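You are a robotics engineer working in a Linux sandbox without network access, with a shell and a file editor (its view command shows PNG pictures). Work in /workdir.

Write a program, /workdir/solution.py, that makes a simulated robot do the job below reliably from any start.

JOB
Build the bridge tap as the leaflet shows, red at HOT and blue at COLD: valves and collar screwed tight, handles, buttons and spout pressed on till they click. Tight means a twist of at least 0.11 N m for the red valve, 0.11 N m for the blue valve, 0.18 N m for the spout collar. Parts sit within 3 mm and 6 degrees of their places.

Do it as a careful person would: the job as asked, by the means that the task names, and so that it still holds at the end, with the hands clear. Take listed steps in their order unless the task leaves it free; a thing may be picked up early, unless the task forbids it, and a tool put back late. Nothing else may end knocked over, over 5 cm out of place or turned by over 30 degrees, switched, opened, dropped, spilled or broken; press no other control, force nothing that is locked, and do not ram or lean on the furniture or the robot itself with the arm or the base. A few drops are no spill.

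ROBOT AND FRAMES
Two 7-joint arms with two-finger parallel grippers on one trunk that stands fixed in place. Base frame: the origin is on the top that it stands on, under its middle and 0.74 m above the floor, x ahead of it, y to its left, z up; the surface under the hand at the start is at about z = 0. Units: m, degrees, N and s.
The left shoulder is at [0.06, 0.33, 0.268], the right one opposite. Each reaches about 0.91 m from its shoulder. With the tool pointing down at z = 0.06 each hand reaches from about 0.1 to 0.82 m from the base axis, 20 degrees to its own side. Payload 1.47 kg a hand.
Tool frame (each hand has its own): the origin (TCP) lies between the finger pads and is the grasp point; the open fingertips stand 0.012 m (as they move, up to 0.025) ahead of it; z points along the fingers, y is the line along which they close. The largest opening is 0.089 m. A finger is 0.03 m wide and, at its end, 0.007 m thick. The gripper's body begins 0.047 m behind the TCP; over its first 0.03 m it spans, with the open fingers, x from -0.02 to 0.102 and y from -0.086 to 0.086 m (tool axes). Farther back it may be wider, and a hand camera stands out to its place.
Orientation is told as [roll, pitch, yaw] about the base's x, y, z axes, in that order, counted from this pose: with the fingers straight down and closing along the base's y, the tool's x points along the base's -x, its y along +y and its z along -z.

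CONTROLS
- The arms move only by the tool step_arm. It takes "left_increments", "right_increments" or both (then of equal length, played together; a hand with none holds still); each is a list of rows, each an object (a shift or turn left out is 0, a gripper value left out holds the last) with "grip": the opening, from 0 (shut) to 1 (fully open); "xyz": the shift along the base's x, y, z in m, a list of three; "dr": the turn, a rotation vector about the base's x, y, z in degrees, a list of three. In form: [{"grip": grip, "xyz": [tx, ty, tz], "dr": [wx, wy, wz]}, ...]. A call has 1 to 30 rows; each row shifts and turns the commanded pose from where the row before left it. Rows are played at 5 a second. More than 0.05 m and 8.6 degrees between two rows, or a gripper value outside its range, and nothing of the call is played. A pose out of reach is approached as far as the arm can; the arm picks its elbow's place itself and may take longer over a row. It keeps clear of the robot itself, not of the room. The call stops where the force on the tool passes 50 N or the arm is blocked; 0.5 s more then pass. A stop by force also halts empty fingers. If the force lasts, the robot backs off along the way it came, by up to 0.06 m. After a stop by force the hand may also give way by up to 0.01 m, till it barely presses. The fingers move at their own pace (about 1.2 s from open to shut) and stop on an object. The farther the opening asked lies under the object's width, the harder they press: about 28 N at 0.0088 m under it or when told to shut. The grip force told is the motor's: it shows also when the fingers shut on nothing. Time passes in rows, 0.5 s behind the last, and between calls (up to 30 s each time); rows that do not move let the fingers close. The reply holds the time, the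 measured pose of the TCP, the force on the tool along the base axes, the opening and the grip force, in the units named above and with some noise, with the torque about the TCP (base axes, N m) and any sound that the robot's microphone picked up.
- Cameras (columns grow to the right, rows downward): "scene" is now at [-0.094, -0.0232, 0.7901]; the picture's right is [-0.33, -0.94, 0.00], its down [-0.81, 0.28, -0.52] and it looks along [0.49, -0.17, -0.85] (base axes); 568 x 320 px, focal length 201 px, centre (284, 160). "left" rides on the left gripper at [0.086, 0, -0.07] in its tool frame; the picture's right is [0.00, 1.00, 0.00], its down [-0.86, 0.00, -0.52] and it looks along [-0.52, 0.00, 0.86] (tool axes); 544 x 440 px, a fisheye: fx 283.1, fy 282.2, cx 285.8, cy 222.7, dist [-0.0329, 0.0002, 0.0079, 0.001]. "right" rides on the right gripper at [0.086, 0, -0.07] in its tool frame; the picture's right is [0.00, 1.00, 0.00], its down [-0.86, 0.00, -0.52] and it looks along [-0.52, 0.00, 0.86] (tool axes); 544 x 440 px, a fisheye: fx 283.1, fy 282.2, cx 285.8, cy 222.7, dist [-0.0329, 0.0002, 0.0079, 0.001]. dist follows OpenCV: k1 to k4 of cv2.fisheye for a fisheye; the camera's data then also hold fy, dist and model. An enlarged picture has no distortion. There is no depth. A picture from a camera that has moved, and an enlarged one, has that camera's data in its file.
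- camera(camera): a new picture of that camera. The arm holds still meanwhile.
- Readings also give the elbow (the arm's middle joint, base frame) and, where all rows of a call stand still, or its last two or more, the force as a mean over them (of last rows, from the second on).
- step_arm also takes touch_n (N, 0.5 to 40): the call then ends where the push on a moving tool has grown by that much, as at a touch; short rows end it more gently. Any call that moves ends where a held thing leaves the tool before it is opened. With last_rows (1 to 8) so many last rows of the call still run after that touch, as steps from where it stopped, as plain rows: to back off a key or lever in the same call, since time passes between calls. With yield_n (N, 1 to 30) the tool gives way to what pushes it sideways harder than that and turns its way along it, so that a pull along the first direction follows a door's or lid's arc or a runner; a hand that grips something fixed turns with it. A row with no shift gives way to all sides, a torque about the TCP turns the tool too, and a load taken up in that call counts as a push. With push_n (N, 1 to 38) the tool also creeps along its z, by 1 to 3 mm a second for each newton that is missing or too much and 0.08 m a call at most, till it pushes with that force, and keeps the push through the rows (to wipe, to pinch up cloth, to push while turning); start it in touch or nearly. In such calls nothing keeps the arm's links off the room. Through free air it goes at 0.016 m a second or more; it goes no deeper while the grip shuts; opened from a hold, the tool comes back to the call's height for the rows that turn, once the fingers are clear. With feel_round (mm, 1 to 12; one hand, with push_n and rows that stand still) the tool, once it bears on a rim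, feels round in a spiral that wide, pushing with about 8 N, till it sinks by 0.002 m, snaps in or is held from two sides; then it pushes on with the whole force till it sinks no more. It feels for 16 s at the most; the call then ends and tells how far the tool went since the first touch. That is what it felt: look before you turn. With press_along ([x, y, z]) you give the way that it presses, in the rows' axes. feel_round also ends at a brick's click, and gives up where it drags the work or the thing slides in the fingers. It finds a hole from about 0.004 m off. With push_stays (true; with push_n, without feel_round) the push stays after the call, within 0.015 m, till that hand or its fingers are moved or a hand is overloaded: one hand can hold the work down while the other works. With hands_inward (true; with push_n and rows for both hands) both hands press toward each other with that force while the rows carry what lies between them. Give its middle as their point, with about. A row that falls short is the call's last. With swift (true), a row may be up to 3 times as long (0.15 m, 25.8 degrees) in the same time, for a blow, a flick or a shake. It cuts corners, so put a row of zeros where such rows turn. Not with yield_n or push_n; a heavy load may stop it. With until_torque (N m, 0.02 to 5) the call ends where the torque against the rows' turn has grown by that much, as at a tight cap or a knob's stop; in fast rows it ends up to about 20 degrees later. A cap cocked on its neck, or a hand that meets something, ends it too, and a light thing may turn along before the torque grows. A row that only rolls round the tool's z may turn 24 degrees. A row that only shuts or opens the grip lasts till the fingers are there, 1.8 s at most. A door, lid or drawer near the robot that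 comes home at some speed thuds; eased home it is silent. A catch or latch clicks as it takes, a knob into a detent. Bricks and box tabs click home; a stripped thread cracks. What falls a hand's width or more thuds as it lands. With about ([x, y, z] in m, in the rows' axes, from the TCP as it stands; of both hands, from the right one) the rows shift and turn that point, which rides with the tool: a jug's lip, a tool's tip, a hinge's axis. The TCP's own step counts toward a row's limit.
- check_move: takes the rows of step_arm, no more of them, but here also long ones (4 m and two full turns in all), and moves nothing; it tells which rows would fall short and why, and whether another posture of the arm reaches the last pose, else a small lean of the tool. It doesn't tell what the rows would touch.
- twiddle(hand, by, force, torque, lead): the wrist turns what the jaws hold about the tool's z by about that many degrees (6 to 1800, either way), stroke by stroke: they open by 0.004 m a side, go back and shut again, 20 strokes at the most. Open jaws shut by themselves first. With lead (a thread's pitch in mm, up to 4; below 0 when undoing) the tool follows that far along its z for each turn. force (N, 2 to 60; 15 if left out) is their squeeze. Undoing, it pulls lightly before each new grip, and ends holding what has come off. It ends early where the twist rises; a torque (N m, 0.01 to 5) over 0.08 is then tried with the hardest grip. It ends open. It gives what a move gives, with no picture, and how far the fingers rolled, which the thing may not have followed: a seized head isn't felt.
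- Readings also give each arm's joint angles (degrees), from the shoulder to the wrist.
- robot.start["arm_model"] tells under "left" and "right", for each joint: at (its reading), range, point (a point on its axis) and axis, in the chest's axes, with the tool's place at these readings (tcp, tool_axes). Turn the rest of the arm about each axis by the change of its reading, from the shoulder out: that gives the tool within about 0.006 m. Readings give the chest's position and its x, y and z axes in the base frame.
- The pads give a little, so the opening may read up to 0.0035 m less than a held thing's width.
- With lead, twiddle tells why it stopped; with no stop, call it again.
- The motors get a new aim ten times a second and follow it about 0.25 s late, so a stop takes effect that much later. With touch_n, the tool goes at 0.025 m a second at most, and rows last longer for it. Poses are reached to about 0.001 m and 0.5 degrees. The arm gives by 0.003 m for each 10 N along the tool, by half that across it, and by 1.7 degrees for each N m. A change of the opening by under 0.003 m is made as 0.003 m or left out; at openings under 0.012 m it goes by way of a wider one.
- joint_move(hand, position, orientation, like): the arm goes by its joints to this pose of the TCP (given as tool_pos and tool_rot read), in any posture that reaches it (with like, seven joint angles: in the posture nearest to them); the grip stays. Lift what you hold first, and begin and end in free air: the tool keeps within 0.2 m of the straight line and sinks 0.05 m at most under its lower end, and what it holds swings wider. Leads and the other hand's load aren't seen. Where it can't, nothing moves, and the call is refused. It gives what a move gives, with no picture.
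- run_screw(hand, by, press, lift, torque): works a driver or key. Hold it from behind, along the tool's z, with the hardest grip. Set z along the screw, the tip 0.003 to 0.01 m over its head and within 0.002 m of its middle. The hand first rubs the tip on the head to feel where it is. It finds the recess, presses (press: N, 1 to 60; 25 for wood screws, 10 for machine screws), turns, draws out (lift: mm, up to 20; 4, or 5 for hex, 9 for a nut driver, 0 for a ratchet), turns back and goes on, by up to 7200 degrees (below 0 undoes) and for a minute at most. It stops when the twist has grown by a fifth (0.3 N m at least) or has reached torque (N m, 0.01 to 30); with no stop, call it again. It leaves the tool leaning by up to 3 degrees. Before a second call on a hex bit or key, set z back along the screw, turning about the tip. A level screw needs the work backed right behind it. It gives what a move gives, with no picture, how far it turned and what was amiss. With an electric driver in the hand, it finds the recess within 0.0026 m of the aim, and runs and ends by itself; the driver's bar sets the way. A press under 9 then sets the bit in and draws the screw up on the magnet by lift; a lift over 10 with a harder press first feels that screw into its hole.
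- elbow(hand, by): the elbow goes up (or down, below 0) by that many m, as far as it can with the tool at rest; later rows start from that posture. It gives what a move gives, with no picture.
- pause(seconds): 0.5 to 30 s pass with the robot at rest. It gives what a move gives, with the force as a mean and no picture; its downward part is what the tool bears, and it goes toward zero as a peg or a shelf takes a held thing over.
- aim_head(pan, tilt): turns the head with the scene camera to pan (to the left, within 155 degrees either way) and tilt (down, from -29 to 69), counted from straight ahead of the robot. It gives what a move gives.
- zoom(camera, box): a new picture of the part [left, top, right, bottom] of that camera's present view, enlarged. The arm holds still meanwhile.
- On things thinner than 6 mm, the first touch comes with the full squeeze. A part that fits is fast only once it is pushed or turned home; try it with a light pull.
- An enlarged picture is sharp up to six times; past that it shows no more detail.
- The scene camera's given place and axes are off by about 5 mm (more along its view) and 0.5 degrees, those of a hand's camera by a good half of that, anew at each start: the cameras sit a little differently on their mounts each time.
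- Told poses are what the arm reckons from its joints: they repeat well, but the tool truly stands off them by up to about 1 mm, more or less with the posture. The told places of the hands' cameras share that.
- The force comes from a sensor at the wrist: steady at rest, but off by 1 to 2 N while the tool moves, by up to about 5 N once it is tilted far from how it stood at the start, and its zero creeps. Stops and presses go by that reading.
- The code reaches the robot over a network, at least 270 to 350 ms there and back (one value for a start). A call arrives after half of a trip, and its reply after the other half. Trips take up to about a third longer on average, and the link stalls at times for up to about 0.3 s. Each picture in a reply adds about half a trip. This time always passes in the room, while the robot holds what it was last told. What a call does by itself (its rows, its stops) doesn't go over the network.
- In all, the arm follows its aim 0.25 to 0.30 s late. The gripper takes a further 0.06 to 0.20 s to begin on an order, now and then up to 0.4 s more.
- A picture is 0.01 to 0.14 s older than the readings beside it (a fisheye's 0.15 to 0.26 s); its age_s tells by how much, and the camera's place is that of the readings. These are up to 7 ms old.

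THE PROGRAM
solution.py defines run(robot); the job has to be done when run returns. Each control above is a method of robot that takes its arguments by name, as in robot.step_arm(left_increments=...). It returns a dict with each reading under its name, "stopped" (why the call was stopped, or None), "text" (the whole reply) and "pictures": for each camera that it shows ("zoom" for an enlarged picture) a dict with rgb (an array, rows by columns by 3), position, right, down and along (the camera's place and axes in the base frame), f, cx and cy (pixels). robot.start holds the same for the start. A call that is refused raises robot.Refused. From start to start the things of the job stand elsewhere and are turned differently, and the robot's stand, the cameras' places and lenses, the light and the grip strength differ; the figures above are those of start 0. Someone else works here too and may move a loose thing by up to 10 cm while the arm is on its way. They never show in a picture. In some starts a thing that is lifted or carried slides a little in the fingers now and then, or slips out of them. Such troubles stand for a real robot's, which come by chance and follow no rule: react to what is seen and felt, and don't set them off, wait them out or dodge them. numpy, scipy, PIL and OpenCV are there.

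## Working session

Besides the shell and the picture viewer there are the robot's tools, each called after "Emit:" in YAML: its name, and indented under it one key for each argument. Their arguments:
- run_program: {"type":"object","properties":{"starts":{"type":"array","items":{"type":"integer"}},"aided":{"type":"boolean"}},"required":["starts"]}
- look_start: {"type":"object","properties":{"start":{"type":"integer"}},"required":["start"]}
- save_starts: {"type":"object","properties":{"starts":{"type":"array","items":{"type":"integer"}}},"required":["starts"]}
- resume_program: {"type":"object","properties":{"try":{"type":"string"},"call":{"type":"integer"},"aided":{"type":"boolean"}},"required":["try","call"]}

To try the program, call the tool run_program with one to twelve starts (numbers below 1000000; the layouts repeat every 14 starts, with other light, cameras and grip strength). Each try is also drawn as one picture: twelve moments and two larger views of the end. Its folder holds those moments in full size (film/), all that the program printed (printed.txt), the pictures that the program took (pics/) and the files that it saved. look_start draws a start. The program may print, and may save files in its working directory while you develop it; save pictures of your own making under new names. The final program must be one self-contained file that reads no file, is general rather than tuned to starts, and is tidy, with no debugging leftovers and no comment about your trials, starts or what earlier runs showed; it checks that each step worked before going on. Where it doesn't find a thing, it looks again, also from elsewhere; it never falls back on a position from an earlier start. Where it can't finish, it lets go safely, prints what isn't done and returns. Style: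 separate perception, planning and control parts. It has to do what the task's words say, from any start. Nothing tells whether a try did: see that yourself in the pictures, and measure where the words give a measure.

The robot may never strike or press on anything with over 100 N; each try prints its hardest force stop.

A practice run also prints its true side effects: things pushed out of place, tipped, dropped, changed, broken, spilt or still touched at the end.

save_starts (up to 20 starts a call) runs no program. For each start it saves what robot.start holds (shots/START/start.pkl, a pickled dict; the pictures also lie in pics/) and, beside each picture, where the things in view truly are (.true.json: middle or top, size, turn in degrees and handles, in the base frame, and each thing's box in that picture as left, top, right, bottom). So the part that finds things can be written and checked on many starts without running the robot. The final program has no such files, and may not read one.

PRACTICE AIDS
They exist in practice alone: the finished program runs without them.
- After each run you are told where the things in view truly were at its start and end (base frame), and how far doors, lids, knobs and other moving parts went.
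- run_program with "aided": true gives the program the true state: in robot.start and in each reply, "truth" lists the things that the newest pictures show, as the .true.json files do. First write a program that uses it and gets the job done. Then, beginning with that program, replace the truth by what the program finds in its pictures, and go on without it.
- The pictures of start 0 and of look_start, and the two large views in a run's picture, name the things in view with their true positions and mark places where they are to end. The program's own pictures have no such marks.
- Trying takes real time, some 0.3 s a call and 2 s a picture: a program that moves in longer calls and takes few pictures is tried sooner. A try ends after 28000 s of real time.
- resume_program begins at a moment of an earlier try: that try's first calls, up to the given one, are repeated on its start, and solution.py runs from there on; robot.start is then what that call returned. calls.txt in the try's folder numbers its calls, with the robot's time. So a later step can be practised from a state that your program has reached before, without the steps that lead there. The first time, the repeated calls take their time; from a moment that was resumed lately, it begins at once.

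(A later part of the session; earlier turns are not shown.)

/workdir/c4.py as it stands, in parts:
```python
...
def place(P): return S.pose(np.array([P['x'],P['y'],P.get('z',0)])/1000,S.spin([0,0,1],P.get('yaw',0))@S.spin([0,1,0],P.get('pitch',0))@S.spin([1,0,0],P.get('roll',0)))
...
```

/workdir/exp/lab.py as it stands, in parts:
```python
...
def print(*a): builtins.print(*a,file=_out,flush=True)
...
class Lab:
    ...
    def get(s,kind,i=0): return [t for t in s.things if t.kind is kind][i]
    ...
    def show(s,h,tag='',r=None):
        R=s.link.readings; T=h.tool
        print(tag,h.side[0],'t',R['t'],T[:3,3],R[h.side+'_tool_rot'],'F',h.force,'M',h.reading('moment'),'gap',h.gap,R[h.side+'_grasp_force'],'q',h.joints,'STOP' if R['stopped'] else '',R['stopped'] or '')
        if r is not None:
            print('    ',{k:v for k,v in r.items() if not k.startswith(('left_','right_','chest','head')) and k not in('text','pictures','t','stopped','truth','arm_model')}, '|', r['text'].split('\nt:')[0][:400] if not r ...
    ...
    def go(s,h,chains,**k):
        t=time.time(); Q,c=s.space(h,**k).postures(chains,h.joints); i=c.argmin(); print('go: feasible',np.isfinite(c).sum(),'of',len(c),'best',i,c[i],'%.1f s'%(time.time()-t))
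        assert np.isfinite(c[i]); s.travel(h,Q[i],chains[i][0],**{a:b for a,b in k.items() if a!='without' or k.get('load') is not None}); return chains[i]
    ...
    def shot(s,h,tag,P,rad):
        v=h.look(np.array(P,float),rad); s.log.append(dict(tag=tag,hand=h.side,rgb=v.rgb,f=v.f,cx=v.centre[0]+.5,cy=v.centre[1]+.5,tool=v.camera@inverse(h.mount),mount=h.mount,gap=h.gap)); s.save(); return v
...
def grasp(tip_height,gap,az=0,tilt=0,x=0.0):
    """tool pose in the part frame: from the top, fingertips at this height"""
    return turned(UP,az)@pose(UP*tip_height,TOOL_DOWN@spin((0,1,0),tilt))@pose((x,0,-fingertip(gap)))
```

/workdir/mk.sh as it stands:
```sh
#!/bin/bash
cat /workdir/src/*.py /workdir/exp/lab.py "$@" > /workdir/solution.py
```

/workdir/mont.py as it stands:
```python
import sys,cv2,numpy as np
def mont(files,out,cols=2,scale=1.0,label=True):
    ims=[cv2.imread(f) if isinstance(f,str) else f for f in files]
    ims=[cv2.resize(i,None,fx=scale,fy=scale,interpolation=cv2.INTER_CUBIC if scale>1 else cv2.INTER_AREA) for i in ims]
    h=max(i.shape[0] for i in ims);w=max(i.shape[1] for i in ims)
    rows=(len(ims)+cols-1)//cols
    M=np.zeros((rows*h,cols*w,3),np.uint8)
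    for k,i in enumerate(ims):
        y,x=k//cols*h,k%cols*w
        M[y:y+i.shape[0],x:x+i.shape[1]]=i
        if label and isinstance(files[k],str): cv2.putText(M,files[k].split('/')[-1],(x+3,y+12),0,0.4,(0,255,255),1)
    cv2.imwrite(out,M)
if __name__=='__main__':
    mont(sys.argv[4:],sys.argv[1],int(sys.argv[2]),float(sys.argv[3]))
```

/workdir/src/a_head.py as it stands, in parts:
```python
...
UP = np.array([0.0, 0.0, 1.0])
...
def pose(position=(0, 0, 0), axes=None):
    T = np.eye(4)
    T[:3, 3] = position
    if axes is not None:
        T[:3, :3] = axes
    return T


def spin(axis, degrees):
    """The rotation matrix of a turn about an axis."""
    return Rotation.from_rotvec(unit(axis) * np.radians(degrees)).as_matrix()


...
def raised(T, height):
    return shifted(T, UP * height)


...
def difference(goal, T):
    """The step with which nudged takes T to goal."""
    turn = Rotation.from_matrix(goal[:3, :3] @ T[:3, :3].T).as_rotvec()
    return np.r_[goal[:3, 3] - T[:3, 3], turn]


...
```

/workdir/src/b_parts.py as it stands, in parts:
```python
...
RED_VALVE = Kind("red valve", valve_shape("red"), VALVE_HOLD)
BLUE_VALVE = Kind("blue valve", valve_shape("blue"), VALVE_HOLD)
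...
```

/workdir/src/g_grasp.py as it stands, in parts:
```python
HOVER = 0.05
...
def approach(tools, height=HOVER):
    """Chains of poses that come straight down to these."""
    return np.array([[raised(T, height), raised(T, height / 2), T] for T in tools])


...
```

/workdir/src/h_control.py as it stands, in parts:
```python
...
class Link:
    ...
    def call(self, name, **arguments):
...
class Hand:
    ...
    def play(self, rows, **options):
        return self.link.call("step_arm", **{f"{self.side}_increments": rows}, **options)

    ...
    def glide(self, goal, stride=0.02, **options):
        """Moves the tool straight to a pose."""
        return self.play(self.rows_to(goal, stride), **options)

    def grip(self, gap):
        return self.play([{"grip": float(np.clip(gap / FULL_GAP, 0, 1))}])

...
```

```bash
cd /workdir && cat runs/010_start1/out.txt | cut -c1-230; cat runs/010_start1/calls.txt | tr '\n' ';'; python3 mont.py m.png 3 0.9 runs/010_start1/pics/*zoom.png
```

```text
go: feasible 1 of 1 best 0 0.3733547266645185 0.0 s
route 2 0.0 s
travel r t 3.0 [ 0.1619 -0.6125  0.3998] [0.3, 0.0, -70.1] F [-0.3 -0.2 -0.2] M [ 0.03 -0.03  0.  ] gap 0.0888 0.0 q [  23.4  -64.8  -38.9  113.1  -40.2  118.6 -127.7]  
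   posture err [-8.   5.3 -1.5  1.1  3.6 -5.9 -6.1]
plan red valve 2.478661941965993 left 
 [[ 0.     -1.     -0.      0.    ]
 [ 0.2588  0.     -0.9659  0.0181]
 [ 0.9659  0.      0.2588  0.031 ]
 [ 0.      0.      0.      1.    ]]
route 2 0.0 s
travel l t 8.9 [0.1145 0.0917 0.0801] [0.1, 14.7, -16.7] F [-0.3  0.2  0.3] M [-0.03 -0.05  0.  ] gap 0.0397 0.0 q [  65.9  -22.1    3.1  164.7   17.2   47.9 -140.7]  
   posture err [-1.4 -0.3  1.8  0.1  0.7 -0.   0.1]
down l t 13.4 [0.115  0.0921 0.0303] [0.1, 15.2, -16.7] F [0.1 0.  0.6] M [-0.01 -0.02  0.  ] gap 0.0397 0.1 q [  67.7  -10.2    2.5  166.    22.    35.5 -145.8]  
     {"left joints allow a turn about the tool's z of": [30.0, -330.0]} | 
grip l t 15.2 [0.1148 0.0923 0.0304] [0.2, 14.7, -16.7] F [0.  0.4 0.3] M [-0.04  0.01  0.02] gap 0.0275 27.4 q [  67.8  -10.6    2.9  166.3   21.7   35.1 -145.1]  
     {"left joints allow a turn about the tool's z of": [30.0, -330.0]} | 
lift l t 17.2 [0.1149 0.0917 0.0807] [-0.2, 15.0, -17.2] F [ 0.   0.1 -0.6] M [-0.02 -0.01 -0.01] gap 0.0275 28.3 q [  65.9  -22.1    2.9  164.7   17.3   48.1 -141.5]  
     {"left joints allow a turn about the tool's z of": [40.0, -350.0]} | 
bring 4 1.1055810377057804
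route 4 0.1 s
1 1.4 s joint_move;2 3.0 s joint_move;3 5.8 s step_arm;4 7.4 s joint_move;5 8.9 s joint_move;6 10.0 s step_arm;7 10.4 s zoom;8 13.4 s step_arm;9 15.2 s step_arm;10 15.5 s zoom;11 17.2 s step_arm;12 17.5 s zoom;13 19.6 s joint_move;14 21.2 s joint_move;15 23.4 s joint_move;
```

View /workdir/m.png

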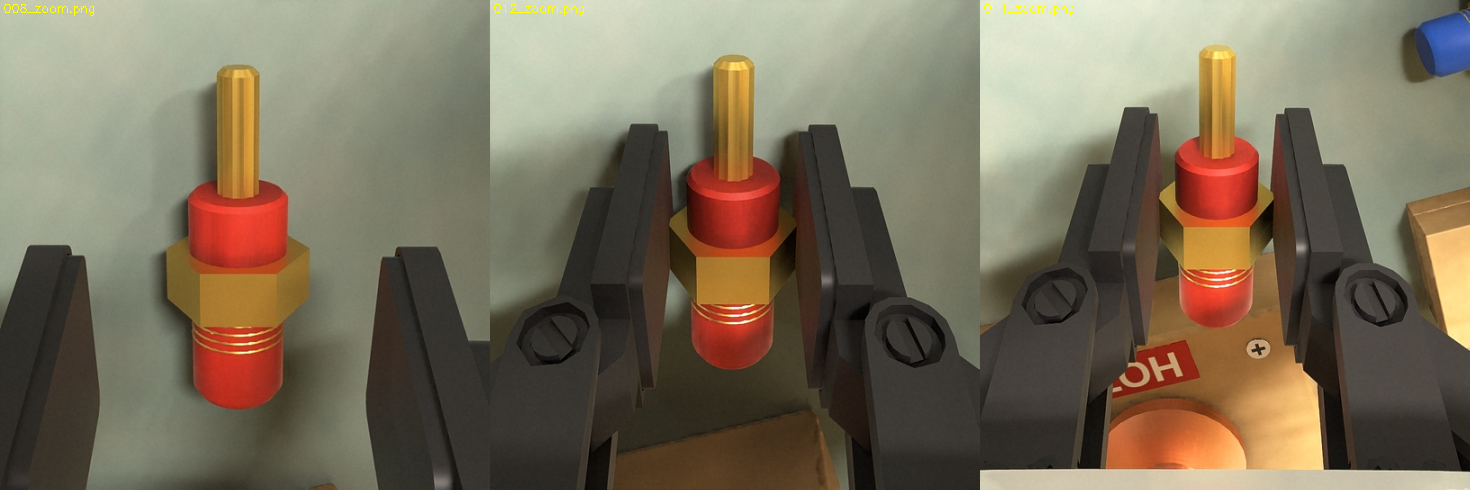

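View /workdir/runs/010_start1/film.png

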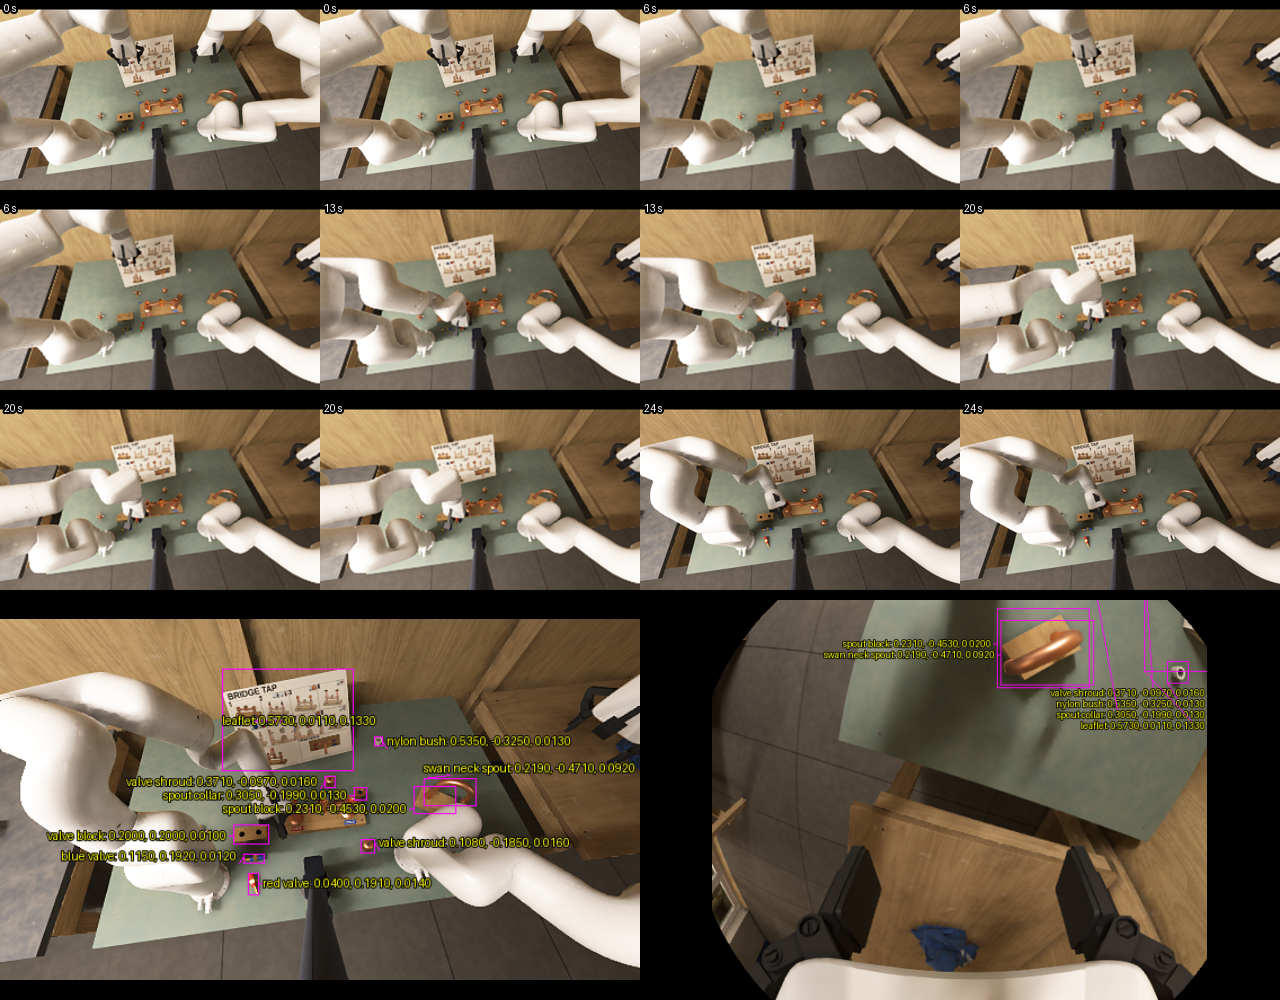

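Emit:
run_program:
  starts: [15,29,43]
  aided: true

```text
start 15: the program crashed; ended at 61 s after 45 calls; force stops 0; side effects: bt cold is still touched; picture: runs/011_start15/film.png
truly, at the start (base frame, m): valve shroud middle [0.108, -0.185, 0.016], turned 39.0 degrees; valve shroud middle [0.371, -0.097, 0.016], turned 42.0 degrees; nylon bush middle [0.535, -0.325, 0.013], turned 41.0 degrees; red valve middle [0.113, 0.092, 0.012], turned -107.0 degrees; cross handle middle [0.226, 0.371, 0.011], turned -83.0 degrees; red index button middle [0.299, 0.042, 0.008], turned -1.0 degrees; blue valve middle [0.115, 0.192, 0.012], turned -179.0 degrees; cross handle middle [0.379, 0.111, 0.011], turned 74.0 degrees; blue index button middle [0.291, 0.095, 0.008], turned -177.0 degrees; spout collar middle [0.305, -0.199, 0.013], turned 147.0 degrees; swan neck spout middle [0.219, -0.471, 0.092], turned -35.0 degrees; leaflet middle [0.573, 0.011, 0.133], turned -81.0 degrees; valve block middle [0.2, 0.2, 0.01], turned -90.0 degrees
truly, at the end (base frame, m): valve shroud middle [0.108, -0.185, 0.016], turned 39.0 degrees; valve shroud middle [0.371, -0.097, 0.016], turned 42.0 degrees; nylon bush middle [0.535, -0.325, 0.013], turned 41.0 degrees; red valve middle [0.23, 0.04, 0.134], turned -45.0 degrees; cross handle middle [0.226, 0.371, 0.011], turned -83.0 degrees; red index button middle [0.299, 0.042, 0.008], turned -1.0 degrees; blue valve middle [0.206, -0.029, 0.233], turned -140.0 degrees; cross handle middle [0.379, 0.111, 0.011], turned 74.0 degrees; blue index button middle [0.291, 0.095, 0.008], turned -177.0 degrees; spout collar middle [0.305, -0.199, 0.013], turned 147.0 degrees; swan neck spout middle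 [0.219, -0.471, 0.092], turned -35.0 degrees; valve block middle [0.2, 0.2, 0.01], turned -90.0 degrees; leaflet middle [0.573, 0.011, 0.133], turned -81.0 degrees; spout block middle [0.231, -0.453, 0.02], turned -35.0 degrees
Traceback (most recent call last):
  File "solution.py", line 1075, in run
    put_valve(L,BLUE_VALVE,-1,[l])
    ~~~~~~~~~^^^^^^^^^^^^^^^^^^^^^
  File "solution.py", line 1059, in put_valve
    h,G=pick(L,v,hands,seats); g,s=bring(L,h,v,G,seats)
                                   ~~~~~^^^^^^^^^^^^^^^
  File "solution.py", line 1056, in bring
    L.travel(h,Q[i],ch[i][0],load=cover_of(v.kind.shape,inverse(G))); h.play([{}]); L.show(h,'above'); return ch[i][-1],seats[i]
    ~~~~~~~~^^^^^^^^^^^^^^^^^^^^^^^^^^^^^^^^^^^^^^^^^^^^^^^^^^^^^^^^
  File "solution.py", line 1010, in travel
    h.follow(route,goal); s.show(h,'travel'); print('   posture err',np.round(h.joints-q,1))
    ~~~~~~~~^^^^^^^^^^^^
  File "solution.py", line 953, in follow
    reply = self.swing(posture, goal if index == len(hops) - 1 else None)
  File "solution.py", line 943, in swing
    return self.link.call("joint_move", hand=self.side, position=goal[:3, 3].tolist(),
           ~~~~~~~~~~~~~~^^^^^^^^^^^^^^^^^^^^^^^^^^^^^^^^^^^^^^^^^^^^^^^^^^^^^^^^^^^^^
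  File "solution.py", line 887, in call
    raise Refusal(f"{name} was refused: {refusal}") from None
<run_path>.Refusal: joint_move was refused: it found no way there; nothing moved

start 29: the program ran to its end; ended at 82 s after 58 calls; force stops 0; side effects: none; picture: runs/011_start29/film.png
truly, at the start (base frame, m): valve shroud middle [0.108, -0.185, 0.016], turned 39.0 degrees; valve shroud middle [0.371, -0.097, 0.016], turned 42.0 degrees; nylon bush middle [0.535, -0.325, 0.013], turned 41.0 degrees; red valve middle [0.113, 0.092, 0.012], turned -107.0 degrees; cross handle middle [0.226, 0.371, 0.011], turned -83.0 degrees; red index button middle [0.299, 0.042, 0.008], turned -1.0 degrees; blue valve middle [0.115, 0.192, 0.012], turned -179.0 degrees; cross handle middle [0.379, 0.111, 0.011], turned 74.0 degrees; blue index button middle [0.291, 0.095, 0.008], turned -177.0 degrees; spout collar middle [0.305, -0.199, 0.013], turned 147.0 degrees; swan neck spout middle [0.219, -0.471, 0.092], turned -35.0 degrees; leaflet middle [0.573, 0.011, 0.133], turned -81.0 degrees; spout block middle [0.231, -0.453, 0.02], turned -35.0 degrees; valve block middle [0.2, 0.2, 0.01], turned -90.0 degrees
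truly, at the end (base frame, m): valve shroud middle [0.108, -0.185, 0.016], turned 39.0 degrees; valve shroud middle [0.371, -0.097, 0.016], turned 42.0 degrees; nylon bush middle [0.535, -0.325, 0.013], turned 41.0 degrees; red valve middle [0.23, 0.04, 0.134], turned -46.0 degrees; cross handle middle [0.226, 0.371, 0.011], turned -83.0 degrees; red index button middle [0.299, 0.042, 0.008], turned -1.0 degrees; blue valve middle [0.23, -0.14, 0.134], turned -75.0 degrees; cross handle middle [0.379, 0.111, 0.011], turned 74.0 degrees; blue index button middle [0.291, 0.095, 0.008], turned -177.0 degrees; spout collar middle [0.305, -0.199, 0.013], turned 147.0 degrees; swan neck spout middle [0.219, -0.471, 0.092], turned -35.0 degrees; spout block middle [0.231, -0.453, 0.02], turned -35.0 degrees; leaflet middle [0.573, 0.011, 0.133], turned -81.0 degrees; valve block middle [0.2, 0.2, 0.01], turned -90.0 degrees
solution.py:1010: UserWarning: Gimbal lock detected. Setting third angle to zero since it is not possible to uniquely determine all angles.
  h.follow(route,goal); s.show(h,'travel'); print('   posture err',np.round(h.joints-q,1))

start 43: the program ran to its end; ended at 86 s after 57 calls; force stops 0; side effects: none; picture: runs/011_start43/film.png
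truly, at the start (base frame, m): valve shroud middle [0.108, -0.185, 0.016], turned 39.0 degrees; valve shroud middle [0.371, -0.098, 0.016], turned 42.0 degrees; nylon bush middle [0.535, -0.325, 0.013], turned 41.0 degrees; red valve middle [0.113, 0.092, 0.012], turned -107.0 degrees; cross handle middle [0.226, 0.371, 0.011], turned -83.0 degrees; red index button middle [0.299, 0.042, 0.008], turned -1.0 degrees; blue valve middle [0.115, 0.192, 0.012], turned -179.0 degrees; cross handle middle [0.379, 0.111, 0.011], turned 74.0 degrees; blue index button middle [0.291, 0.095, 0.008], turned -178.0 degrees; spout collar middle [0.305, -0.199, 0.013], turned 147.0 degrees; swan neck spout middle [0.218, -0.471, 0.092], turned -35.0 degrees; leaflet middle [0.573, 0.011, 0.133], turned -81.0 degrees; valve block middle [0.2, 0.2, 0.01], turned -90.0 degrees; spout block middle [0.231, -0.453, 0.02], turned -35.0 degrees
truly, at the end (base frame, m): valve shroud middle [0.108, -0.185, 0.016], turned 39.0 degrees; valve shroud middle [0.371, -0.098, 0.016], turned 42.0 degrees; nylon bush middle [0.535, -0.325, 0.013], turned 41.0 degrees; red valve middle [0.23, 0.04, 0.134], turned -46.0 degrees; cross handle middle [0.226, 0.371, 0.011], turned -83.0 degrees; red index button middle [0.299, 0.042, 0.008], turned -1.0 degrees; blue valve middle [0.23, -0.14, 0.134], turned -73.0 degrees; cross handle middle [0.379, 0.111, 0.011], turned 74.0 degrees; blue index button middle [0.291, 0.095, 0.008], turned -178.0 degrees; spout collar middle [0.305, -0.199, 0.013], turned 147.0 degrees; swan neck spout middle [0.218, -0.471, 0.092], turned -35.0 degrees; spout block middle [0.231, -0.453, 0.02], turned -35.0 degrees; leaflet middle [0.573, 0.011, 0.133], turned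 -81.0 degrees; valve block middle [0.2, 0.2, 0.01], turned -90.0 degrees
```

```bash
cd /workdir && grep -vE "^ \[|joints allow" runs/011_start29/out.txt | cut -c1-210 | tail -36; python3 mont.py m.png 4 0.7 $(ls runs/011_start29/pics/*zoom.png | tail -n +4 | sed -n '1p;3p;4p;5p;7p;9p;11p;13p'); tail -5 runs/011_start15/out.txt | cut -c1-200
```

```text
go: feasible 1 of 1 best 0 0.4360346122276252 0.0 s
route 2 0.1 s
travel r t 4.6 [ 0.1635 -0.6123  0.3997] [0.2, 0.0, -69.8] F [0.  0.1 0. ] M [-0.02  0.01 -0.01] gap 0.0888 0.1 q [  23.8  -64.9  -38.9  113.1  -40.3  118.7 -127.6]  
   posture err [-8.6  5.9 -1.8  1.3  3.9 -6.5 -6.7]
plan red valve 2.5046677964325283 left 
route 2 0.0 s
travel l t 11.1 [0.1144 0.0915 0.0797] [-0.1, 14.8, -17.0] F [ 0.  -0.1  0.2] M [0.02 0.   0.01] gap 0.0401 0.1 q [  65.3  -22.     3.8  164.7   17.7   47.9 -141.4]  
   posture err [-1.3 -0.2  1.7  0.1  0.8 -0.1 -0.4]
down l t 15.7 [0.1152 0.0914 0.0306] [-0.1, 15.2, -17.0] F [ 0.  -0.3  0.1] M [0.03 0.03 0.  ] gap 0.0401 0.1 q [  67.   -10.1    3.4  165.9   22.4   35.5 -146.3]  
grip l t 17.3 [0.115  0.0915 0.0306] [-0.1, 15.2, -17.1] F [ 0.3 -0.3  0.1] M [0.02 0.07 0.  ] gap 0.0276 27.8 q [  67.   -10.1    3.4  165.9   22.3   35.5 -146.3]  
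lift l t 19.1 [0.1153 0.0917 0.0796] [0.3, 15.1, -16.9] F [-0.1 -0.2 -0.4] M [ 0.03 -0.03  0.01] gap 0.0276 28.4 q [  65.   -21.4    3.8  164.3   17.5   48.3 -141.5]  
bring 4 1.1199646450551513
route 4 0.1 s
travel l t 27.6 [0.2425 0.0531 0.1712] [179.4, 74.7, -135.5] F [-0.4 -0.8 -0.7] M [-0.03  0.02  0.  ] gap 0.0276 27.7 q [ -26.6   40.    39.1  135.6   51.9   93.6 -155.9]  
   posture err [-0.2  0.3  0.2  0.1 -0.1 -0.2  0.2]
above l t 28.6 [0.2425 0.0532 0.1716] [179.4, 74.7, -135.5] F [-0.3 -0.8 -0.7] M [-0.03  0.02 -0.01] gap 0.0276 28.2 q [ -26.7   39.9   39.1  135.7   51.9   93.6 -155.9]  
near l t 30.3 [0.2436 0.0533 0.1493] [-178.9, 75.1, -133.9] F [ 0.  -0.9 -0.1] M [ 0.03 -0.05 -0.05] gap 0.0276 28.2 q [ -25.2   43.9   37.3  133.9   49.9   91.5 -157.4]  
in l t 33.0 [0.2431 0.0536 0.1367] [179.5, 74.7, -135.5] F [-0.4 -0.7 -0.4] M [0.   0.   0.01] gap 0.0276 28.0 q [ -24.4   46.5   36.2  132.8   48.9   90.6 -157.9]  
open l t 34.8 [0.2431 0.0536 0.1367] [-179.4, 74.4, -134.4] F [-0.6 -1.1  0. ] M [-0.04  0.04  0.  ] gap 0.0401 0.1 q [ -24.4   46.9   36.2  132.7   48.8   90.8 -158.2]  
back l t 36.8 [0.243  0.0536 0.197 ] [-179.6, 74.7, -134.6] F [-0.2 -0.7  0.2] M [-0.01 -0.02 -0.02] gap 0.0401 0.1 q [ -29.1   35.3   41.8  137.1   54.    96.1 -154.3]  
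plan blue valve 4.052591581988488 left 
route 4 0.2 s
travel l t 51.7 [0.1155 0.1888 0.0781] [0.1, -0.1, 91.0] F [ 0.3 -0.1  0.2] M [0.   0.05 0.  ] gap 0.0401 0.0 q [ 131.7  -28.2  -46.4  164.5  148.2  -40.4 -154.8]  
   posture err [ 0.6 -0.2 -0.6 -0.1 -0.4 -0.2  0.3]
down l t 56.0 [0.1146 0.1905 0.0279] [0.1, 0.0, 91.0] F [ 0.  -0.3  0.8] M [0.05 0.01 0.  ] gap 0.0401 0.2 q [ 145.2  -16.4  -61.4  166.6  145.2  -25.6 -152. ]  
grip l t 57.7 [0.1145 0.1903 0.028 ] [0.1, 0.0, 91.0] F [-0.3 -0.5  1. ] M [0.06 0.01 0.01] gap 0.0276 27.7 q [ 145.1  -16.4  -61.3  166.6  145.2  -25.6 -152.1]  
lift l t 59.6 [0.1153 0.1893 0.0787] [0.1, 0.0, 91.0] F [-0.2 -0.4 -0.6] M [ 0.07 -0.02 -0.01] gap 0.0276 28.4 q [ 135.3  -30.7  -48.5  165.1  145.2  -41.9 -150.5]  
bring 3 1.170052128153085
route 3 0.2 s
travel l t 71.9 [ 0.2463 -0.1361  0.173 ] [117.7, -89.9, 77.6] F [ 0.3 -0.6 -0.1] M [ 0.02 -0.08 -0.06] gap 0.0276 28.0 q [ 43.2  47.7  -3.3  88.6  65.7 114.2  37.5]  
   posture err [ 1.6 -0.1 -2.4  0.1  1.3  1.1 -0.7]
above l t 73.0 [ 0.2461 -0.1362  0.1727] [120.8, -89.9, 74.6] F [ 0.  -0.5 -0.3] M [ 0.01 -0.04 -0.03] gap 0.0276 27.9 q [ 43.2  47.7  -3.3  88.7  65.7 114.2  37.5]  
near l t 74.8 [ 0.2452 -0.1366  0.1487] [-91.8, -90.0, -73.4] F [-0.4 -0.2 -0.8] M [0.   0.02 0.03] gap 0.0276 27.5 q [ 43.3  50.9  -3.   87.1  64.8 113.4  36.2]  
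in l t 77.2 [ 0.2454 -0.1365  0.143 ] [-77.4, -89.8, -87.8] F [-0.3 -0.8 -0.4] M [ 0.01 -0.02 -0.06] gap 0.0276 27.9 q [ 43.2  51.6  -2.9  86.7  64.6 113.2  36. ] STOP stopped in row 6 (left hand): the force on
open l t 79.2 [ 0.2454 -0.1364  0.143 ] [-80.3, -89.8, -84.9] F [-0.2 -0.9  0.2] M [ 0.01 -0.02 -0.08] gap 0.0401 0.1 q [ 43.2  51.6  -2.9  86.7  64.6 113.2  36. ]  
back l t 81.1 [ 0.2452 -0.1364  0.203 ] [-70.3, -89.7, -94.9] F [ 0.5 -1.   0.1] M [ 0.    0.   -0.13] gap 0.0401 0.1 q [ 42.3  44.3  -2.   89.3  65.6 114.9  40.8]  
     {"left joints allow a turn about the tool's z of": [60.0, -160.0]} | 
lift l t 56.8 [0.1156 0.1901 0.0781] [-0.1, 0.0, 91.1] F [ 0.   0.  -0.8] M [ 0.01  0.   -0.01] gap 0.0273 27.2 q [ 135.1  -30.6  -48.1  165.3  145.2  -41.7 -150.2]  
     {"left joints allow a turn about the tool's z of": [70.0, -160.0]} | 
bring 3 1.1780327413890508
route 3 0.2 s
```

View /workdir/m.png

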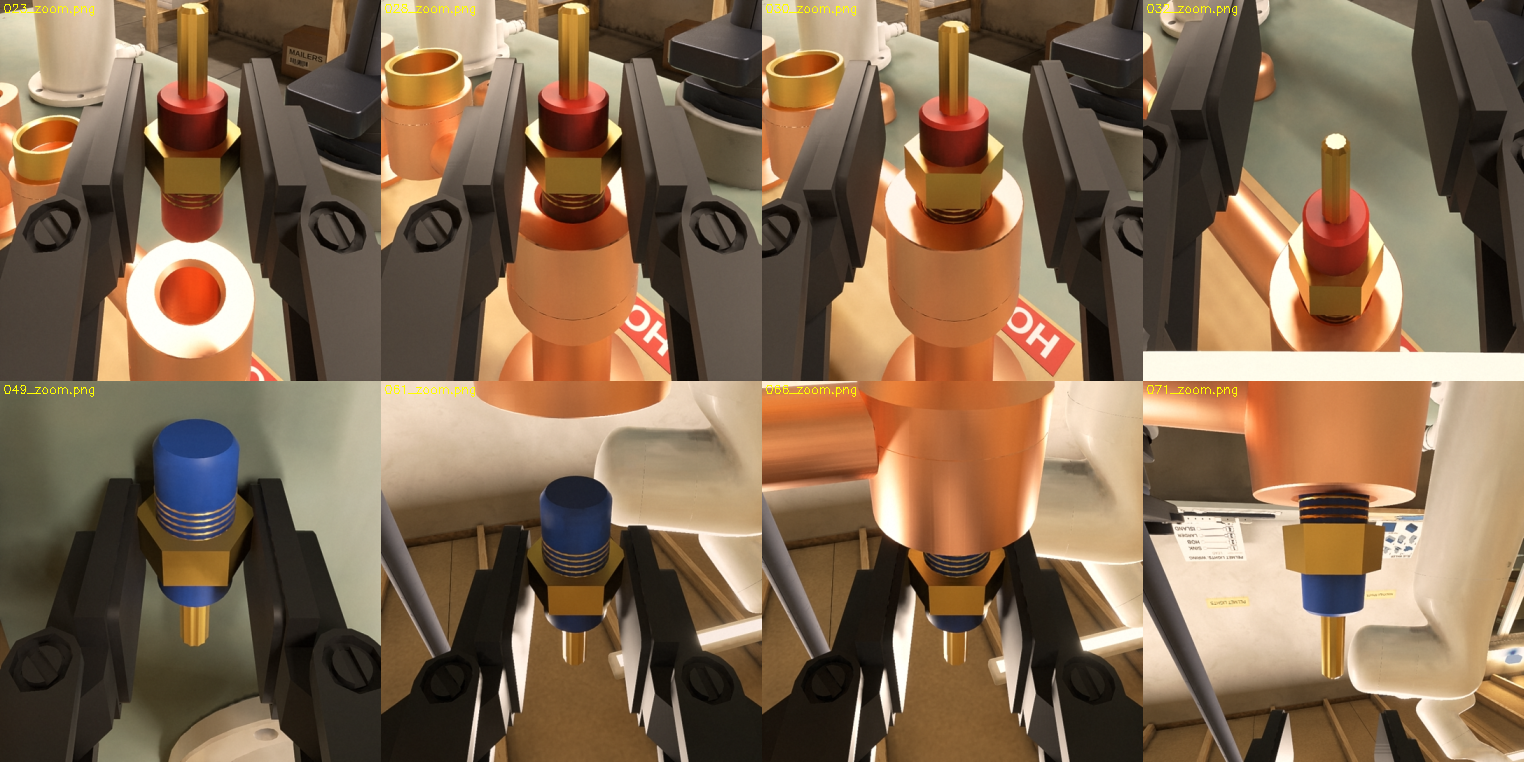

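```bash
cd /workdir && cat > exp/e7.py <<'E'
def truth(r,name): return [(t['centre'],t['yaw'],t['tilt'],t['foot_top_z']) for t in r.get('truth',[]) if isinstance(t,dict) and t['name']==name]
def peek(L,h,name):
    r=L.link.call('camera',camera=h.side); T=r['truth']; T=T['things'] if isinstance(T,dict) else T
    print('   truth',[(t['centre'],t['yaw'],t['tilt'],t['foot_top_z']) for t in T if t['name']==name])
def exact(L,h,goal,n=2):
    for k in range(n): h.glide(goal)
    print('   off',np.round(difference(goal,h.tool)*[1e3,1e3,1e3,57,57,57],2))
def run(robot):
    L=Lab(robot); l,r=L.H['left'],L.H['right']; h=l
    red,blue=L.get(RED_VALVE),L.get(BLUE_VALVE)
    red.place=pose((0.23,0.04,0.101),spin(UP,-46)); blue.place=pose((0.23,-0.14,0.101),spin(UP,-75))
    for v in (red,blue):
        g=L.go(h,approach([v.place@grasp(0.0215,0.024,a) for a in range(0,360,60)]),without=[v])[-1]
        exact(L,h,raised(g,HOVER),1); L.shot(h,'pre',v.middle,0.04)
        L.show(h,'down',h.glide(g,0.015,touch_n=6)); exact(L,h,g,1)
        if v is red:
            L.show(h,'grip',h.grip(0.02))
            for k in range(4):
                R=L.link.call('twiddle',hand='left',by=360,force=15,torque=0.13,lead=1.5); L.show(h,'tw',R); print(R['text'][:300]); peek(L,h,v.kind.name)
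            L.shot(h,'post',v.middle,0.04)
        else:
            R=L.link.call('twiddle',hand='left',by=1800,force=15,torque=0.13,lead=1.5); L.show(h,'tw',R); print(R['text'][:300]); peek(L,h,v.kind.name)
        h.grip(0.04); h.glide(raised(h.tool,0.06))
E
./mk.sh exp/e7.py; tail -3 runs/011_start29/calls.txt
```

```text
56 79.5 s zoom
57 81.1 s step_arm
58 81.4 s zoom
```

Emit:
resume_program:
  try: "011_start29"
  call: 58
  aided: true

```text
start 29: the program ran to its end; ended at 274 s after 29 calls; force stops 0; side effects: none; picture: runs/012_start29/film.png
truly, at the start (base frame, m): valve shroud middle [0.108, -0.185, 0.016], turned 39.0 degrees; valve shroud middle [0.371, -0.097, 0.016], turned 42.0 degrees; nylon bush middle [0.535, -0.325, 0.013], turned 41.0 degrees; red valve middle [0.113, 0.092, 0.012], turned -107.0 degrees; cross handle middle [0.226, 0.371, 0.011], turned -83.0 degrees; red index button middle [0.299, 0.042, 0.008], turned -1.0 degrees; blue valve middle [0.115, 0.192, 0.012], turned -179.0 degrees; cross handle middle [0.379, 0.111, 0.011], turned 74.0 degrees; blue index button middle [0.291, 0.095, 0.008], turned -177.0 degrees; spout collar middle [0.305, -0.199, 0.013], turned 147.0 degrees; swan neck spout middle [0.219, -0.471, 0.092], turned -35.0 degrees; leaflet middle [0.573, 0.011, 0.133], turned -81.0 degrees; spout block middle [0.231, -0.453, 0.02], turned -35.0 degrees; valve block middle [0.2, 0.2, 0.01], turned -90.0 degrees
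truly, at the end (base frame, m): valve shroud middle [0.108, -0.185, 0.016], turned 39.0 degrees; valve shroud middle [0.371, -0.097, 0.016], turned 42.0 degrees; nylon bush middle [0.535, -0.325, 0.013], turned 41.0 degrees; red valve middle [0.23, 0.04, 0.128], turned -41.0 degrees; cross handle middle [0.226, 0.371, 0.011], turned -83.0 degrees; red index button middle [0.299, 0.042, 0.008], turned -1.0 degrees; blue valve middle [0.23, -0.14, 0.129], turned 15.0 degrees; cross handle middle [0.379, 0.111, 0.011], turned 74.0 degrees; blue index button middle [0.291, 0.095, 0.008], turned -177.0 degrees; spout collar middle [0.305, -0.199, 0.013], turned 147.0 degrees; swan neck spout middle [0.219, -0.471, 0.092], turned -35.0 degrees; spout block middle [0.231, -0.453, 0.02], turned -35.0 degrees; leaflet middle [0.573, 0.011, 0.133], turned -81.0 degrees; valve block middle [0.2, 0.2, 0.01], turned -90.0 degrees
```

```bash
cd /workdir && grep -vE "^ \[" runs/012_start29/out.txt | cut -c1-420 | grep -vE "^(left_|right_|t:)"; tail -3 runs/012_start29/calls.txt;  python3 mont.py m.png 3 0.7 $(ls runs/012_start29/pics/*zoom.png | tail -3)
```

```text
go: feasible 6 of 6 best 3 0.532507397741122 0.3 s
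route 3 0.2 s
travel l t 86.9 [0.2302 0.04   0.1971] [0.0, -0.2, 133.9] F [ 0.2 -0.5  0.2] M [0.08 0.03 0.01] gap 0.0401 0.0 q [ 56.6 -24.1   2.8 145.6   1.4  58.7  12.3]  
   posture err [-3.   0.1  2.8 -0.1  1.4  0.2 -1.3]
   off [-0.2   0.2  -0.28  0.07 -0.07  0.1 ]
down l t 91.5 [0.2297 0.0402 0.1464] [0.1, -0.1, 133.9] F [-0.2  0.2  0.4] M [-0.03 -0.02  0.  ] gap 0.0401 0.1 q [ 56.2 -19.5   3.4 150.9   1.6  48.7  12.3]  
     {"left joints allow a turn about the tool's z of": [240.0, -210.0]} | 
   off [ 0.2  -0.4  -0.68  0.15  0.42 -0.5 ]
grip l t 94.1 [0.2303 0.0399 0.1476] [-0.2, 0.4, 134.4] F [-0.1 -0.3  0. ] M [0.03 0.02 0.  ] gap 0.024 18.1 q [ 56.  -19.7   3.7 151.    1.3  48.5  13.1]  
     {"left joints allow a turn about the tool's z of": [240.0, -210.0]} | 
tw l t 114.4 [0.2315 0.0397 0.1465] [0.0, -0.4, -46.0] F [ 0.  -0.3  0.5] M [0.05 0.01 0.01] gap 0.036 0.0 q [  92.6  -23.1  -33.   150.6  -16.4   49.9 -153.6]  
     {'fingers rolled': 360.0, 'strokes': 3} | 
   truth [([0.23, 0.04, 0.132], -46.0, 0, [0.099, 0.165])]
tw l t 143.7 [0.2299 0.0404 0.1452] [0.0, -0.5, -46.3] F [ 0.2 -0.1  0.3] M [0.02 0.04 0.01] gap 0.036 0.0 q [  93.   -23.3  -33.3  151.   -16.7   49.6 -153.5]  
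     {'fingers rolled': 360.0, 'strokes': 3} | 
   truth [([0.23, 0.04, 0.13], -46.0, 0, [0.097, 0.163])]
tw l t 180.1 [0.2299 0.0403 0.143 ] [-0.2, -0.4, 21.8] F [-0.1 -0.1  0.2] M [ 0.02 -0.01  0.01] gap 0.036 0.0 q [ 88.4 -21.8 -28.7 151.1 -14.2  48.8 -87.2] STOP the twist at the wrist rose to the torque asked for
     {'fingers rolled': 314.0, 'strokes': 4} | 

   truth [([0.23, 0.04, 0.128], -38.0, 0, [0.095, 0.161])]
tw l t 192.7 [0.23   0.0403 0.1428] [-0.2, -0.4, 20.1] F [0.2 0.  0.3] M [0.   0.04 0.01] gap 0.036 0.0 q [ 87.9 -21.7 -28.1 151.2 -14.   48.7 -89.1] STOP the twist at the wrist rose to the torque asked for
     {'fingers rolled': 1.0, 'strokes': 2} | 
left
   truth [([0.23, 0.04, 0.128], -41.0, 0, [0.095, 0.161])]
go: feasible 6 of 6 best 2 0.28589838258640615 0.3 s
route 3 0.1 s
travel l t 201.0 [ 0.2296 -0.1396  0.1971] [0.0, -0.1, 44.9] F [0.3 0.1 0.3] M [-0.02  0.05  0.01] gap 0.0401 0.2 q [ 89.    7.7 -19.7 113.4   2.9  59.4 -67.1]  
   posture err [-3.6 -0.3  3.8  0.1 -0.8 -0.1  0.5]
   off [-0.7   0.4   0.32 -0.07  0.07  0.1 ]
down l t 205.3 [ 0.2299 -0.1399  0.1481] [-0.1, 0.1, 45.2] F [0.  0.  0.6] M [0.   0.01 0.01] gap 0.0401 0.1 q [ 87.8  11.4 -18.5 117.4   4.6  51.8 -68.1]  
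     {"left joints allow a turn about the tool's z of": [110.0, -270.0]} | 
   off [ 0.1   0.1   0.22  0.07 -0.07 -0.2 ]
tw l t 269.9 [ 0.2298 -0.1397  0.142 ] [0.8, 0.0, -45.3] F [ 0.3 -0.4  0. ] M [0.04 0.05 0.01] gap 0.036 0.1 q [  31.7   15.1   40.9  117.2  -13.3   52.5 -145.4]  
     {'fingers rolled': 990.0, 'strokes': 7} | 
l
   truth [([0.23, -0.14, 0.129], 15.0, 0, [0.096, 0.162])]
85 270.2 s camera
86 271.9 s step_arm
87 273.6 s step_arm
```

View /workdir/m.png

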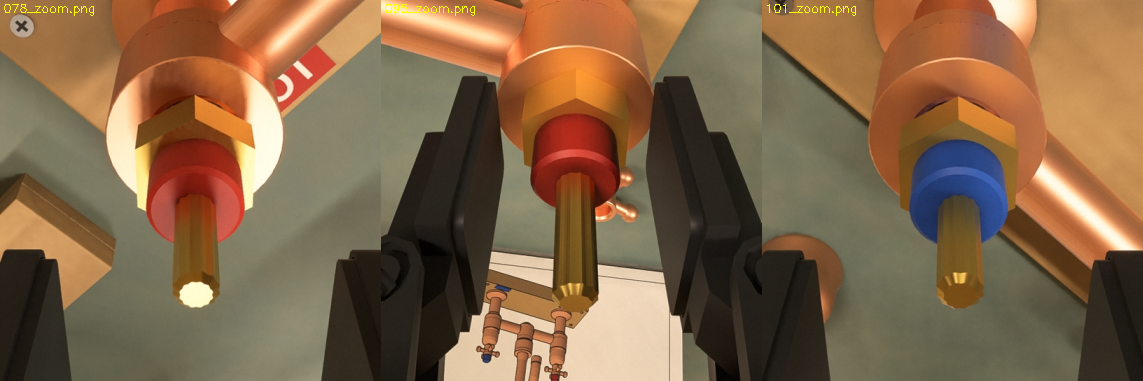

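```bash
cd /workdir && cat > exp/e8.py <<'E'
exec(open('/workdir/exp/e7.py').read().split('def run')[0])
def run(robot):
    L=Lab(robot); l,r=L.H['left'],L.H['right']; h=l
    red,blue=L.get(RED_VALVE),L.get(BLUE_VALVE)
    red.place=pose((0.23,0.04,0.095),spin(UP,-41)); blue.place=pose((0.23,-0.14,0.096),spin(UP,15))
    g=blue.place@grasp(0.0225,0.024,60); print(g)
    h.glide(raised(g,0.05)); h.glide(g,touch_n=5); exact(L,h,g,1); L.show(h,'grip',h.grip(0)); 
    t=time.time(); R=L.link.call('pause',seconds=1); L.show(h,'zero'); print(time.time()-t)
    t=time.time(); R=h.play([{'dr':[0,0,-5],'xyz':[0,0,-0.002*5/360]}]*28,until_torque=0.08); L.show(h,'turn',R); print(time.time()-t)
    for k in range(40):
        R=h.play([{'dr':[0,0,-(1 if k<10 else 2)]},{},{},{}]); print(k,R['left_tool_rot'][2],R['left_moment'],R['left_contact_force'],R['left_finger_gap'],R['left_grasp_force'],[v for a,v in R.items() if 'sound' in a or 'hear' in a],R['stopped'] or '')
        if k%8==0: peek(L,h,'blue valve')
    print(R['text'])
E
./mk.sh exp/e8.py
```

```text
(no output)
```

Emit:
resume_program:
  try: "012_start29"
  call: 87
  aided: true

```text
start 29: the program ran to its end; ended at 358 s after 51 calls; force stops 0; side effects: bt cold is still touched; picture: runs/013_start29/film.png
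truly, at the start (base frame, m): valve shroud middle [0.108, -0.185, 0.016], turned 39.0 degrees; valve shroud middle [0.371, -0.097, 0.016], turned 42.0 degrees; nylon bush middle [0.535, -0.325, 0.013], turned 41.0 degrees; red valve middle [0.113, 0.092, 0.012], turned -107.0 degrees; cross handle middle [0.226, 0.371, 0.011], turned -83.0 degrees; red index button middle [0.299, 0.042, 0.008], turned -1.0 degrees; blue valve middle [0.115, 0.192, 0.012], turned -179.0 degrees; cross handle middle [0.379, 0.111, 0.011], turned 74.0 degrees; blue index button middle [0.291, 0.095, 0.008], turned -177.0 degrees; spout collar middle [0.305, -0.199, 0.013], turned 147.0 degrees; swan neck spout middle [0.219, -0.471, 0.092], turned -35.0 degrees; leaflet middle [0.573, 0.011, 0.133], turned -81.0 degrees; spout block middle [0.231, -0.453, 0.02], turned -35.0 degrees; valve block middle [0.2, 0.2, 0.01], turned -90.0 degrees
truly, at the end (base frame, m): valve shroud middle [0.108, -0.185, 0.016], turned 39.0 degrees; valve shroud middle [0.371, -0.097, 0.016], turned 42.0 degrees; nylon bush middle [0.535, -0.325, 0.013], turned 41.0 degrees; red valve middle [0.23, 0.04, 0.128], turned -41.0 degrees; red index button middle [0.299, 0.042, 0.008], turned -1.0 degrees; blue valve middle [0.23, -0.14, 0.128], turned -75.0 degrees; cross handle middle [0.379, 0.111, 0.011], turned 74.0 degrees; blue index button middle [0.291, 0.095, 0.008], turned -177.0 degrees; spout collar middle [0.305, -0.199, 0.013], turned 147.0 degrees; swan neck spout middle [0.219, -0.471, 0.092], turned -35.0 degrees; spout block middle [0.231, -0.453, 0.02], turned -35.0 degrees; valve block middle [0.2, 0.2, 0.01], turned -90.0 degrees; leaflet middle [0.573, 0.011, 0.133], turned -81.0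 degrees
```

```bash
cd /workdir; grep -vE "^ \[" runs/013_start29/out.txt | cut -c1-300 | grep -vE "^(left_|right_|t:)"
```

```text
[[-0.2588 -0.9659  0.      0.23  ]
   off [-0.3   0.5  -0.38  0.    0.    0.4 ]
grip l t 283.1 [ 0.2299 -0.1398  0.1435] [0.0, 0.0, 74.5] F [-0.4  0.6  0.2] M [-0.05  0.01  0.  ] gap 0.024 28.3 q [ 39.5  13.1  32.1 117.6  -8.9  51.5 -29. ]  
     {"left joints allow a turn about the tool's z of": [180.0, -210.0]} | 
zero l t 284.9 [ 0.2299 -0.1399  0.1435] [0.0, 0.0, 74.5] F [-0.5  0.7  0.1] M [-0.05  0.01  0.  ] gap 0.024 28.0 q [ 39.5  13.1  32.1 117.6  -8.9  51.5 -29. ]  
1.2512626647949219
turn l t 289.4 [ 0.2299 -0.1398  0.1431] [0.0, 0.1, 3.0] F [0.3 0.9 0.5] M [-0.03  0.   -0.09] gap 0.024 28.3 q [ 30.9  14.8  41.4 117.4 -12.3  52.  -98. ] STOP stopped in row 16 (left hand): the torque grew by the amount asked; the commanded pose is now the measured one
     {"left joints allow a turn about the tool's z of": [110.0, -280.0], 'stopped in row 16 (left hand)': 'the torque grew by the amount asked; the commanded pose is now the measured one'} | 
3.537811517715454
0 2.6 [-0.04, 0.01, 0.12] [0.0, 0.3, 0.4] 0.024 28.0 [] 
   truth [([0.23, -0.14, 0.128], -57.0, 0, [0.095, 0.161])]
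1 1.6 [-0.01, 0.0, 0.09] [-0.1, 0.0, 0.5] 0.024 28.0 [] 
2 0.7 [0.0, -0.02, 0.13] [-0.4, -0.1, 0.3] 0.024 28.0 [] 
3 -0.4 [0.03, 0.04, 0.12] [0.0, -0.4, 0.1] 0.024 27.8 [] 
4 -1.4 [0.04, 0.0, 0.14] [-0.2, -0.4, 0.1] 0.024 28.2 [] 
5 -2.5 [0.03, 0.02, 0.15] [-0.1, -0.4, 0.1] 0.024 28.4 [] 
6 -3.5 [0.02, -0.02, 0.16] [-0.3, -0.3, 0.6] 0.024 28.0 [] 
7 -4.5 [0.04, 0.02, 0.16] [0.0, -0.3, 0.4] 0.024 27.9 [] 
8 -5.5 [0.01, 0.02, 0.16] [0.1, -0.2, 0.4] 0.024 28.2 [] 
   truth [([0.23, -0.14, 0.128], -65.0, 0, [0.095, 0.161])]
9 -6.3 [0.01, 0.02, 0.17] [0.1, -0.1, 0.4] 0.024 28.0 [] 
10 -8.4 [0.1, -0.05, 0.2] [-0.3, -0.6, 0.4] 0.024 27.9 [] 
11 -10.2 [0.03, 0.03, 0.19] [0.2, -0.3, 0.2] 0.024 27.9 [] 
12 -12.2 [0.03, 0.01, 0.21] [-0.2, -0.3, 0.6] 0.024 28.1 [] 
13 -14.6 [0.05, -0.01, 0.2] [-0.4, -0.5, 0.1] 0.024 28.0 [] 
14 -15.9 [-0.01, 0.05, 0.41] [0.1, -0.4, -0.1] 0.024 28.6 [] 
15 -17.5 [-0.03, -0.02, 0.7] [0.3, -0.8, 0.3] 0.0245 27.9 [] 
16 -19.4 [0.04, 0.0, 0.75] [0.0, -1.0, 0.3] 0.0247 27.8 [] 
   truth [([0.23, -0.14, 0.128], -75.0, 0, [0.095, 0.161])]
17 -21.6 [0.01, -0.01, 0.57] [2.5, -1.1, 0.0] 0.0252 27.3 [] 
18 -23.6 [0.0, 0.02, 0.63] [-0.4, -0.2, 0.2] 0.0257 27.9 [] 
19 -25.4 [-0.02, -0.03, 0.62] [0.1, -1.2, 0.5] 0.0259 28.4 [] 
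20 -27.6 [0.0, -0.06, 0.57] [-0.3, -1.1, 0.1] 0.0264 28.1 [] 
21 -29.9 [0.0, 0.02, 0.56] [0.2, -0.8, 0.3] 0.0269 27.5 [] 
22 -31.7 [0.02, 0.02, 0.55] [0.2, 0.0, 0.5] 0.0269 27.7 [] 
23 -33.8 [0.02, -0.02, 0.51] [-0.1, -0.7, 0.1] 0.0271 27.5 [] 
24 -35.8 [0.0, -0.02, 0.49] [-0.2, -0.7, 0.4] 0.0271 28.1 [] 
   truth [([0.23, -0.14, 0.128], -75.0, 0, [0.095, 0.161])]
25 -37.9 [-0.06, 0.06, 0.41] [2.4, -1.6, 0.2] 0.0276 28.0 [] 
26 -39.8 [-0.01, 0.0, 0.42] [0.2, -0.2, 0.3] 0.0276 28.1 [] 
27 -42.0 [0.0, 0.03, 0.41] [0.1, -0.4, 0.2] 0.0276 27.7 [] 
28 -44.0 [-0.06, 0.0, 0.38] [0.0, -0.1, 0.6] 0.0276 27.3 [] 
29 -46.0 [-0.02, 0.0, 0.36] [-0.1, -0.3, 0.6] 0.0276 28.0 [] 
30 -48.0 [0.0, -0.02, 0.31] [-0.3, -0.5, 0.3] 0.0276 27.9 [] 
31 -50.2 [-0.01, 0.0, 0.3] [-0.1, -0.8, 0.8] 0.0276 27.8 [] 
32 -52.2 [0.06, -0.02, 0.27] [-0.3, -0.7, 0.5] 0.0276 27.4 [] 
   truth [([0.23, -0.14, 0.128], -75.0, 0, [0.095, 0.161])]
33 -54.3 [0.0, -0.03, 0.25] [-0.3, -0.3, 0.7] 0.0271 27.5 [] 
34 -56.2 [0.0, 0.03, 0.22] [0.1, -0.2, 0.3] 0.0271 27.5 [] 
35 -58.2 [-0.03, 0.0, 0.2] [-0.1, -0.2, 0.3] 0.0269 27.5 [] 
36 -60.2 [-0.01, -0.04, 0.16] [-0.4, -0.3, 0.5] 0.0269 27.7 [] 
37 -62.7 [0.01, -0.01, 0.12] [-0.1, -0.4, 0.4] 0.0264 28.2 [] 
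38 -64.5 [0.01, -0.04, 0.1] [-0.3, -0.3, 0.7] 0.0259 28.1 [] 
39 -66.4 [0.01, 0.04, 0.07] [0.1, -0.3, 0.8] 0.0257 27.9 [] 
left joints allow a turn about the tool's z of: [40.0, -350.0]
chest position: [-0.0001, 0.0, 0.268]
chest axes: [[1.0, 0.0, 0.0], [0.0, 1.0, 0.0], [0.0, 0.0, 1.0]]
head pan, tilt: [-6.9, 63.3]
```

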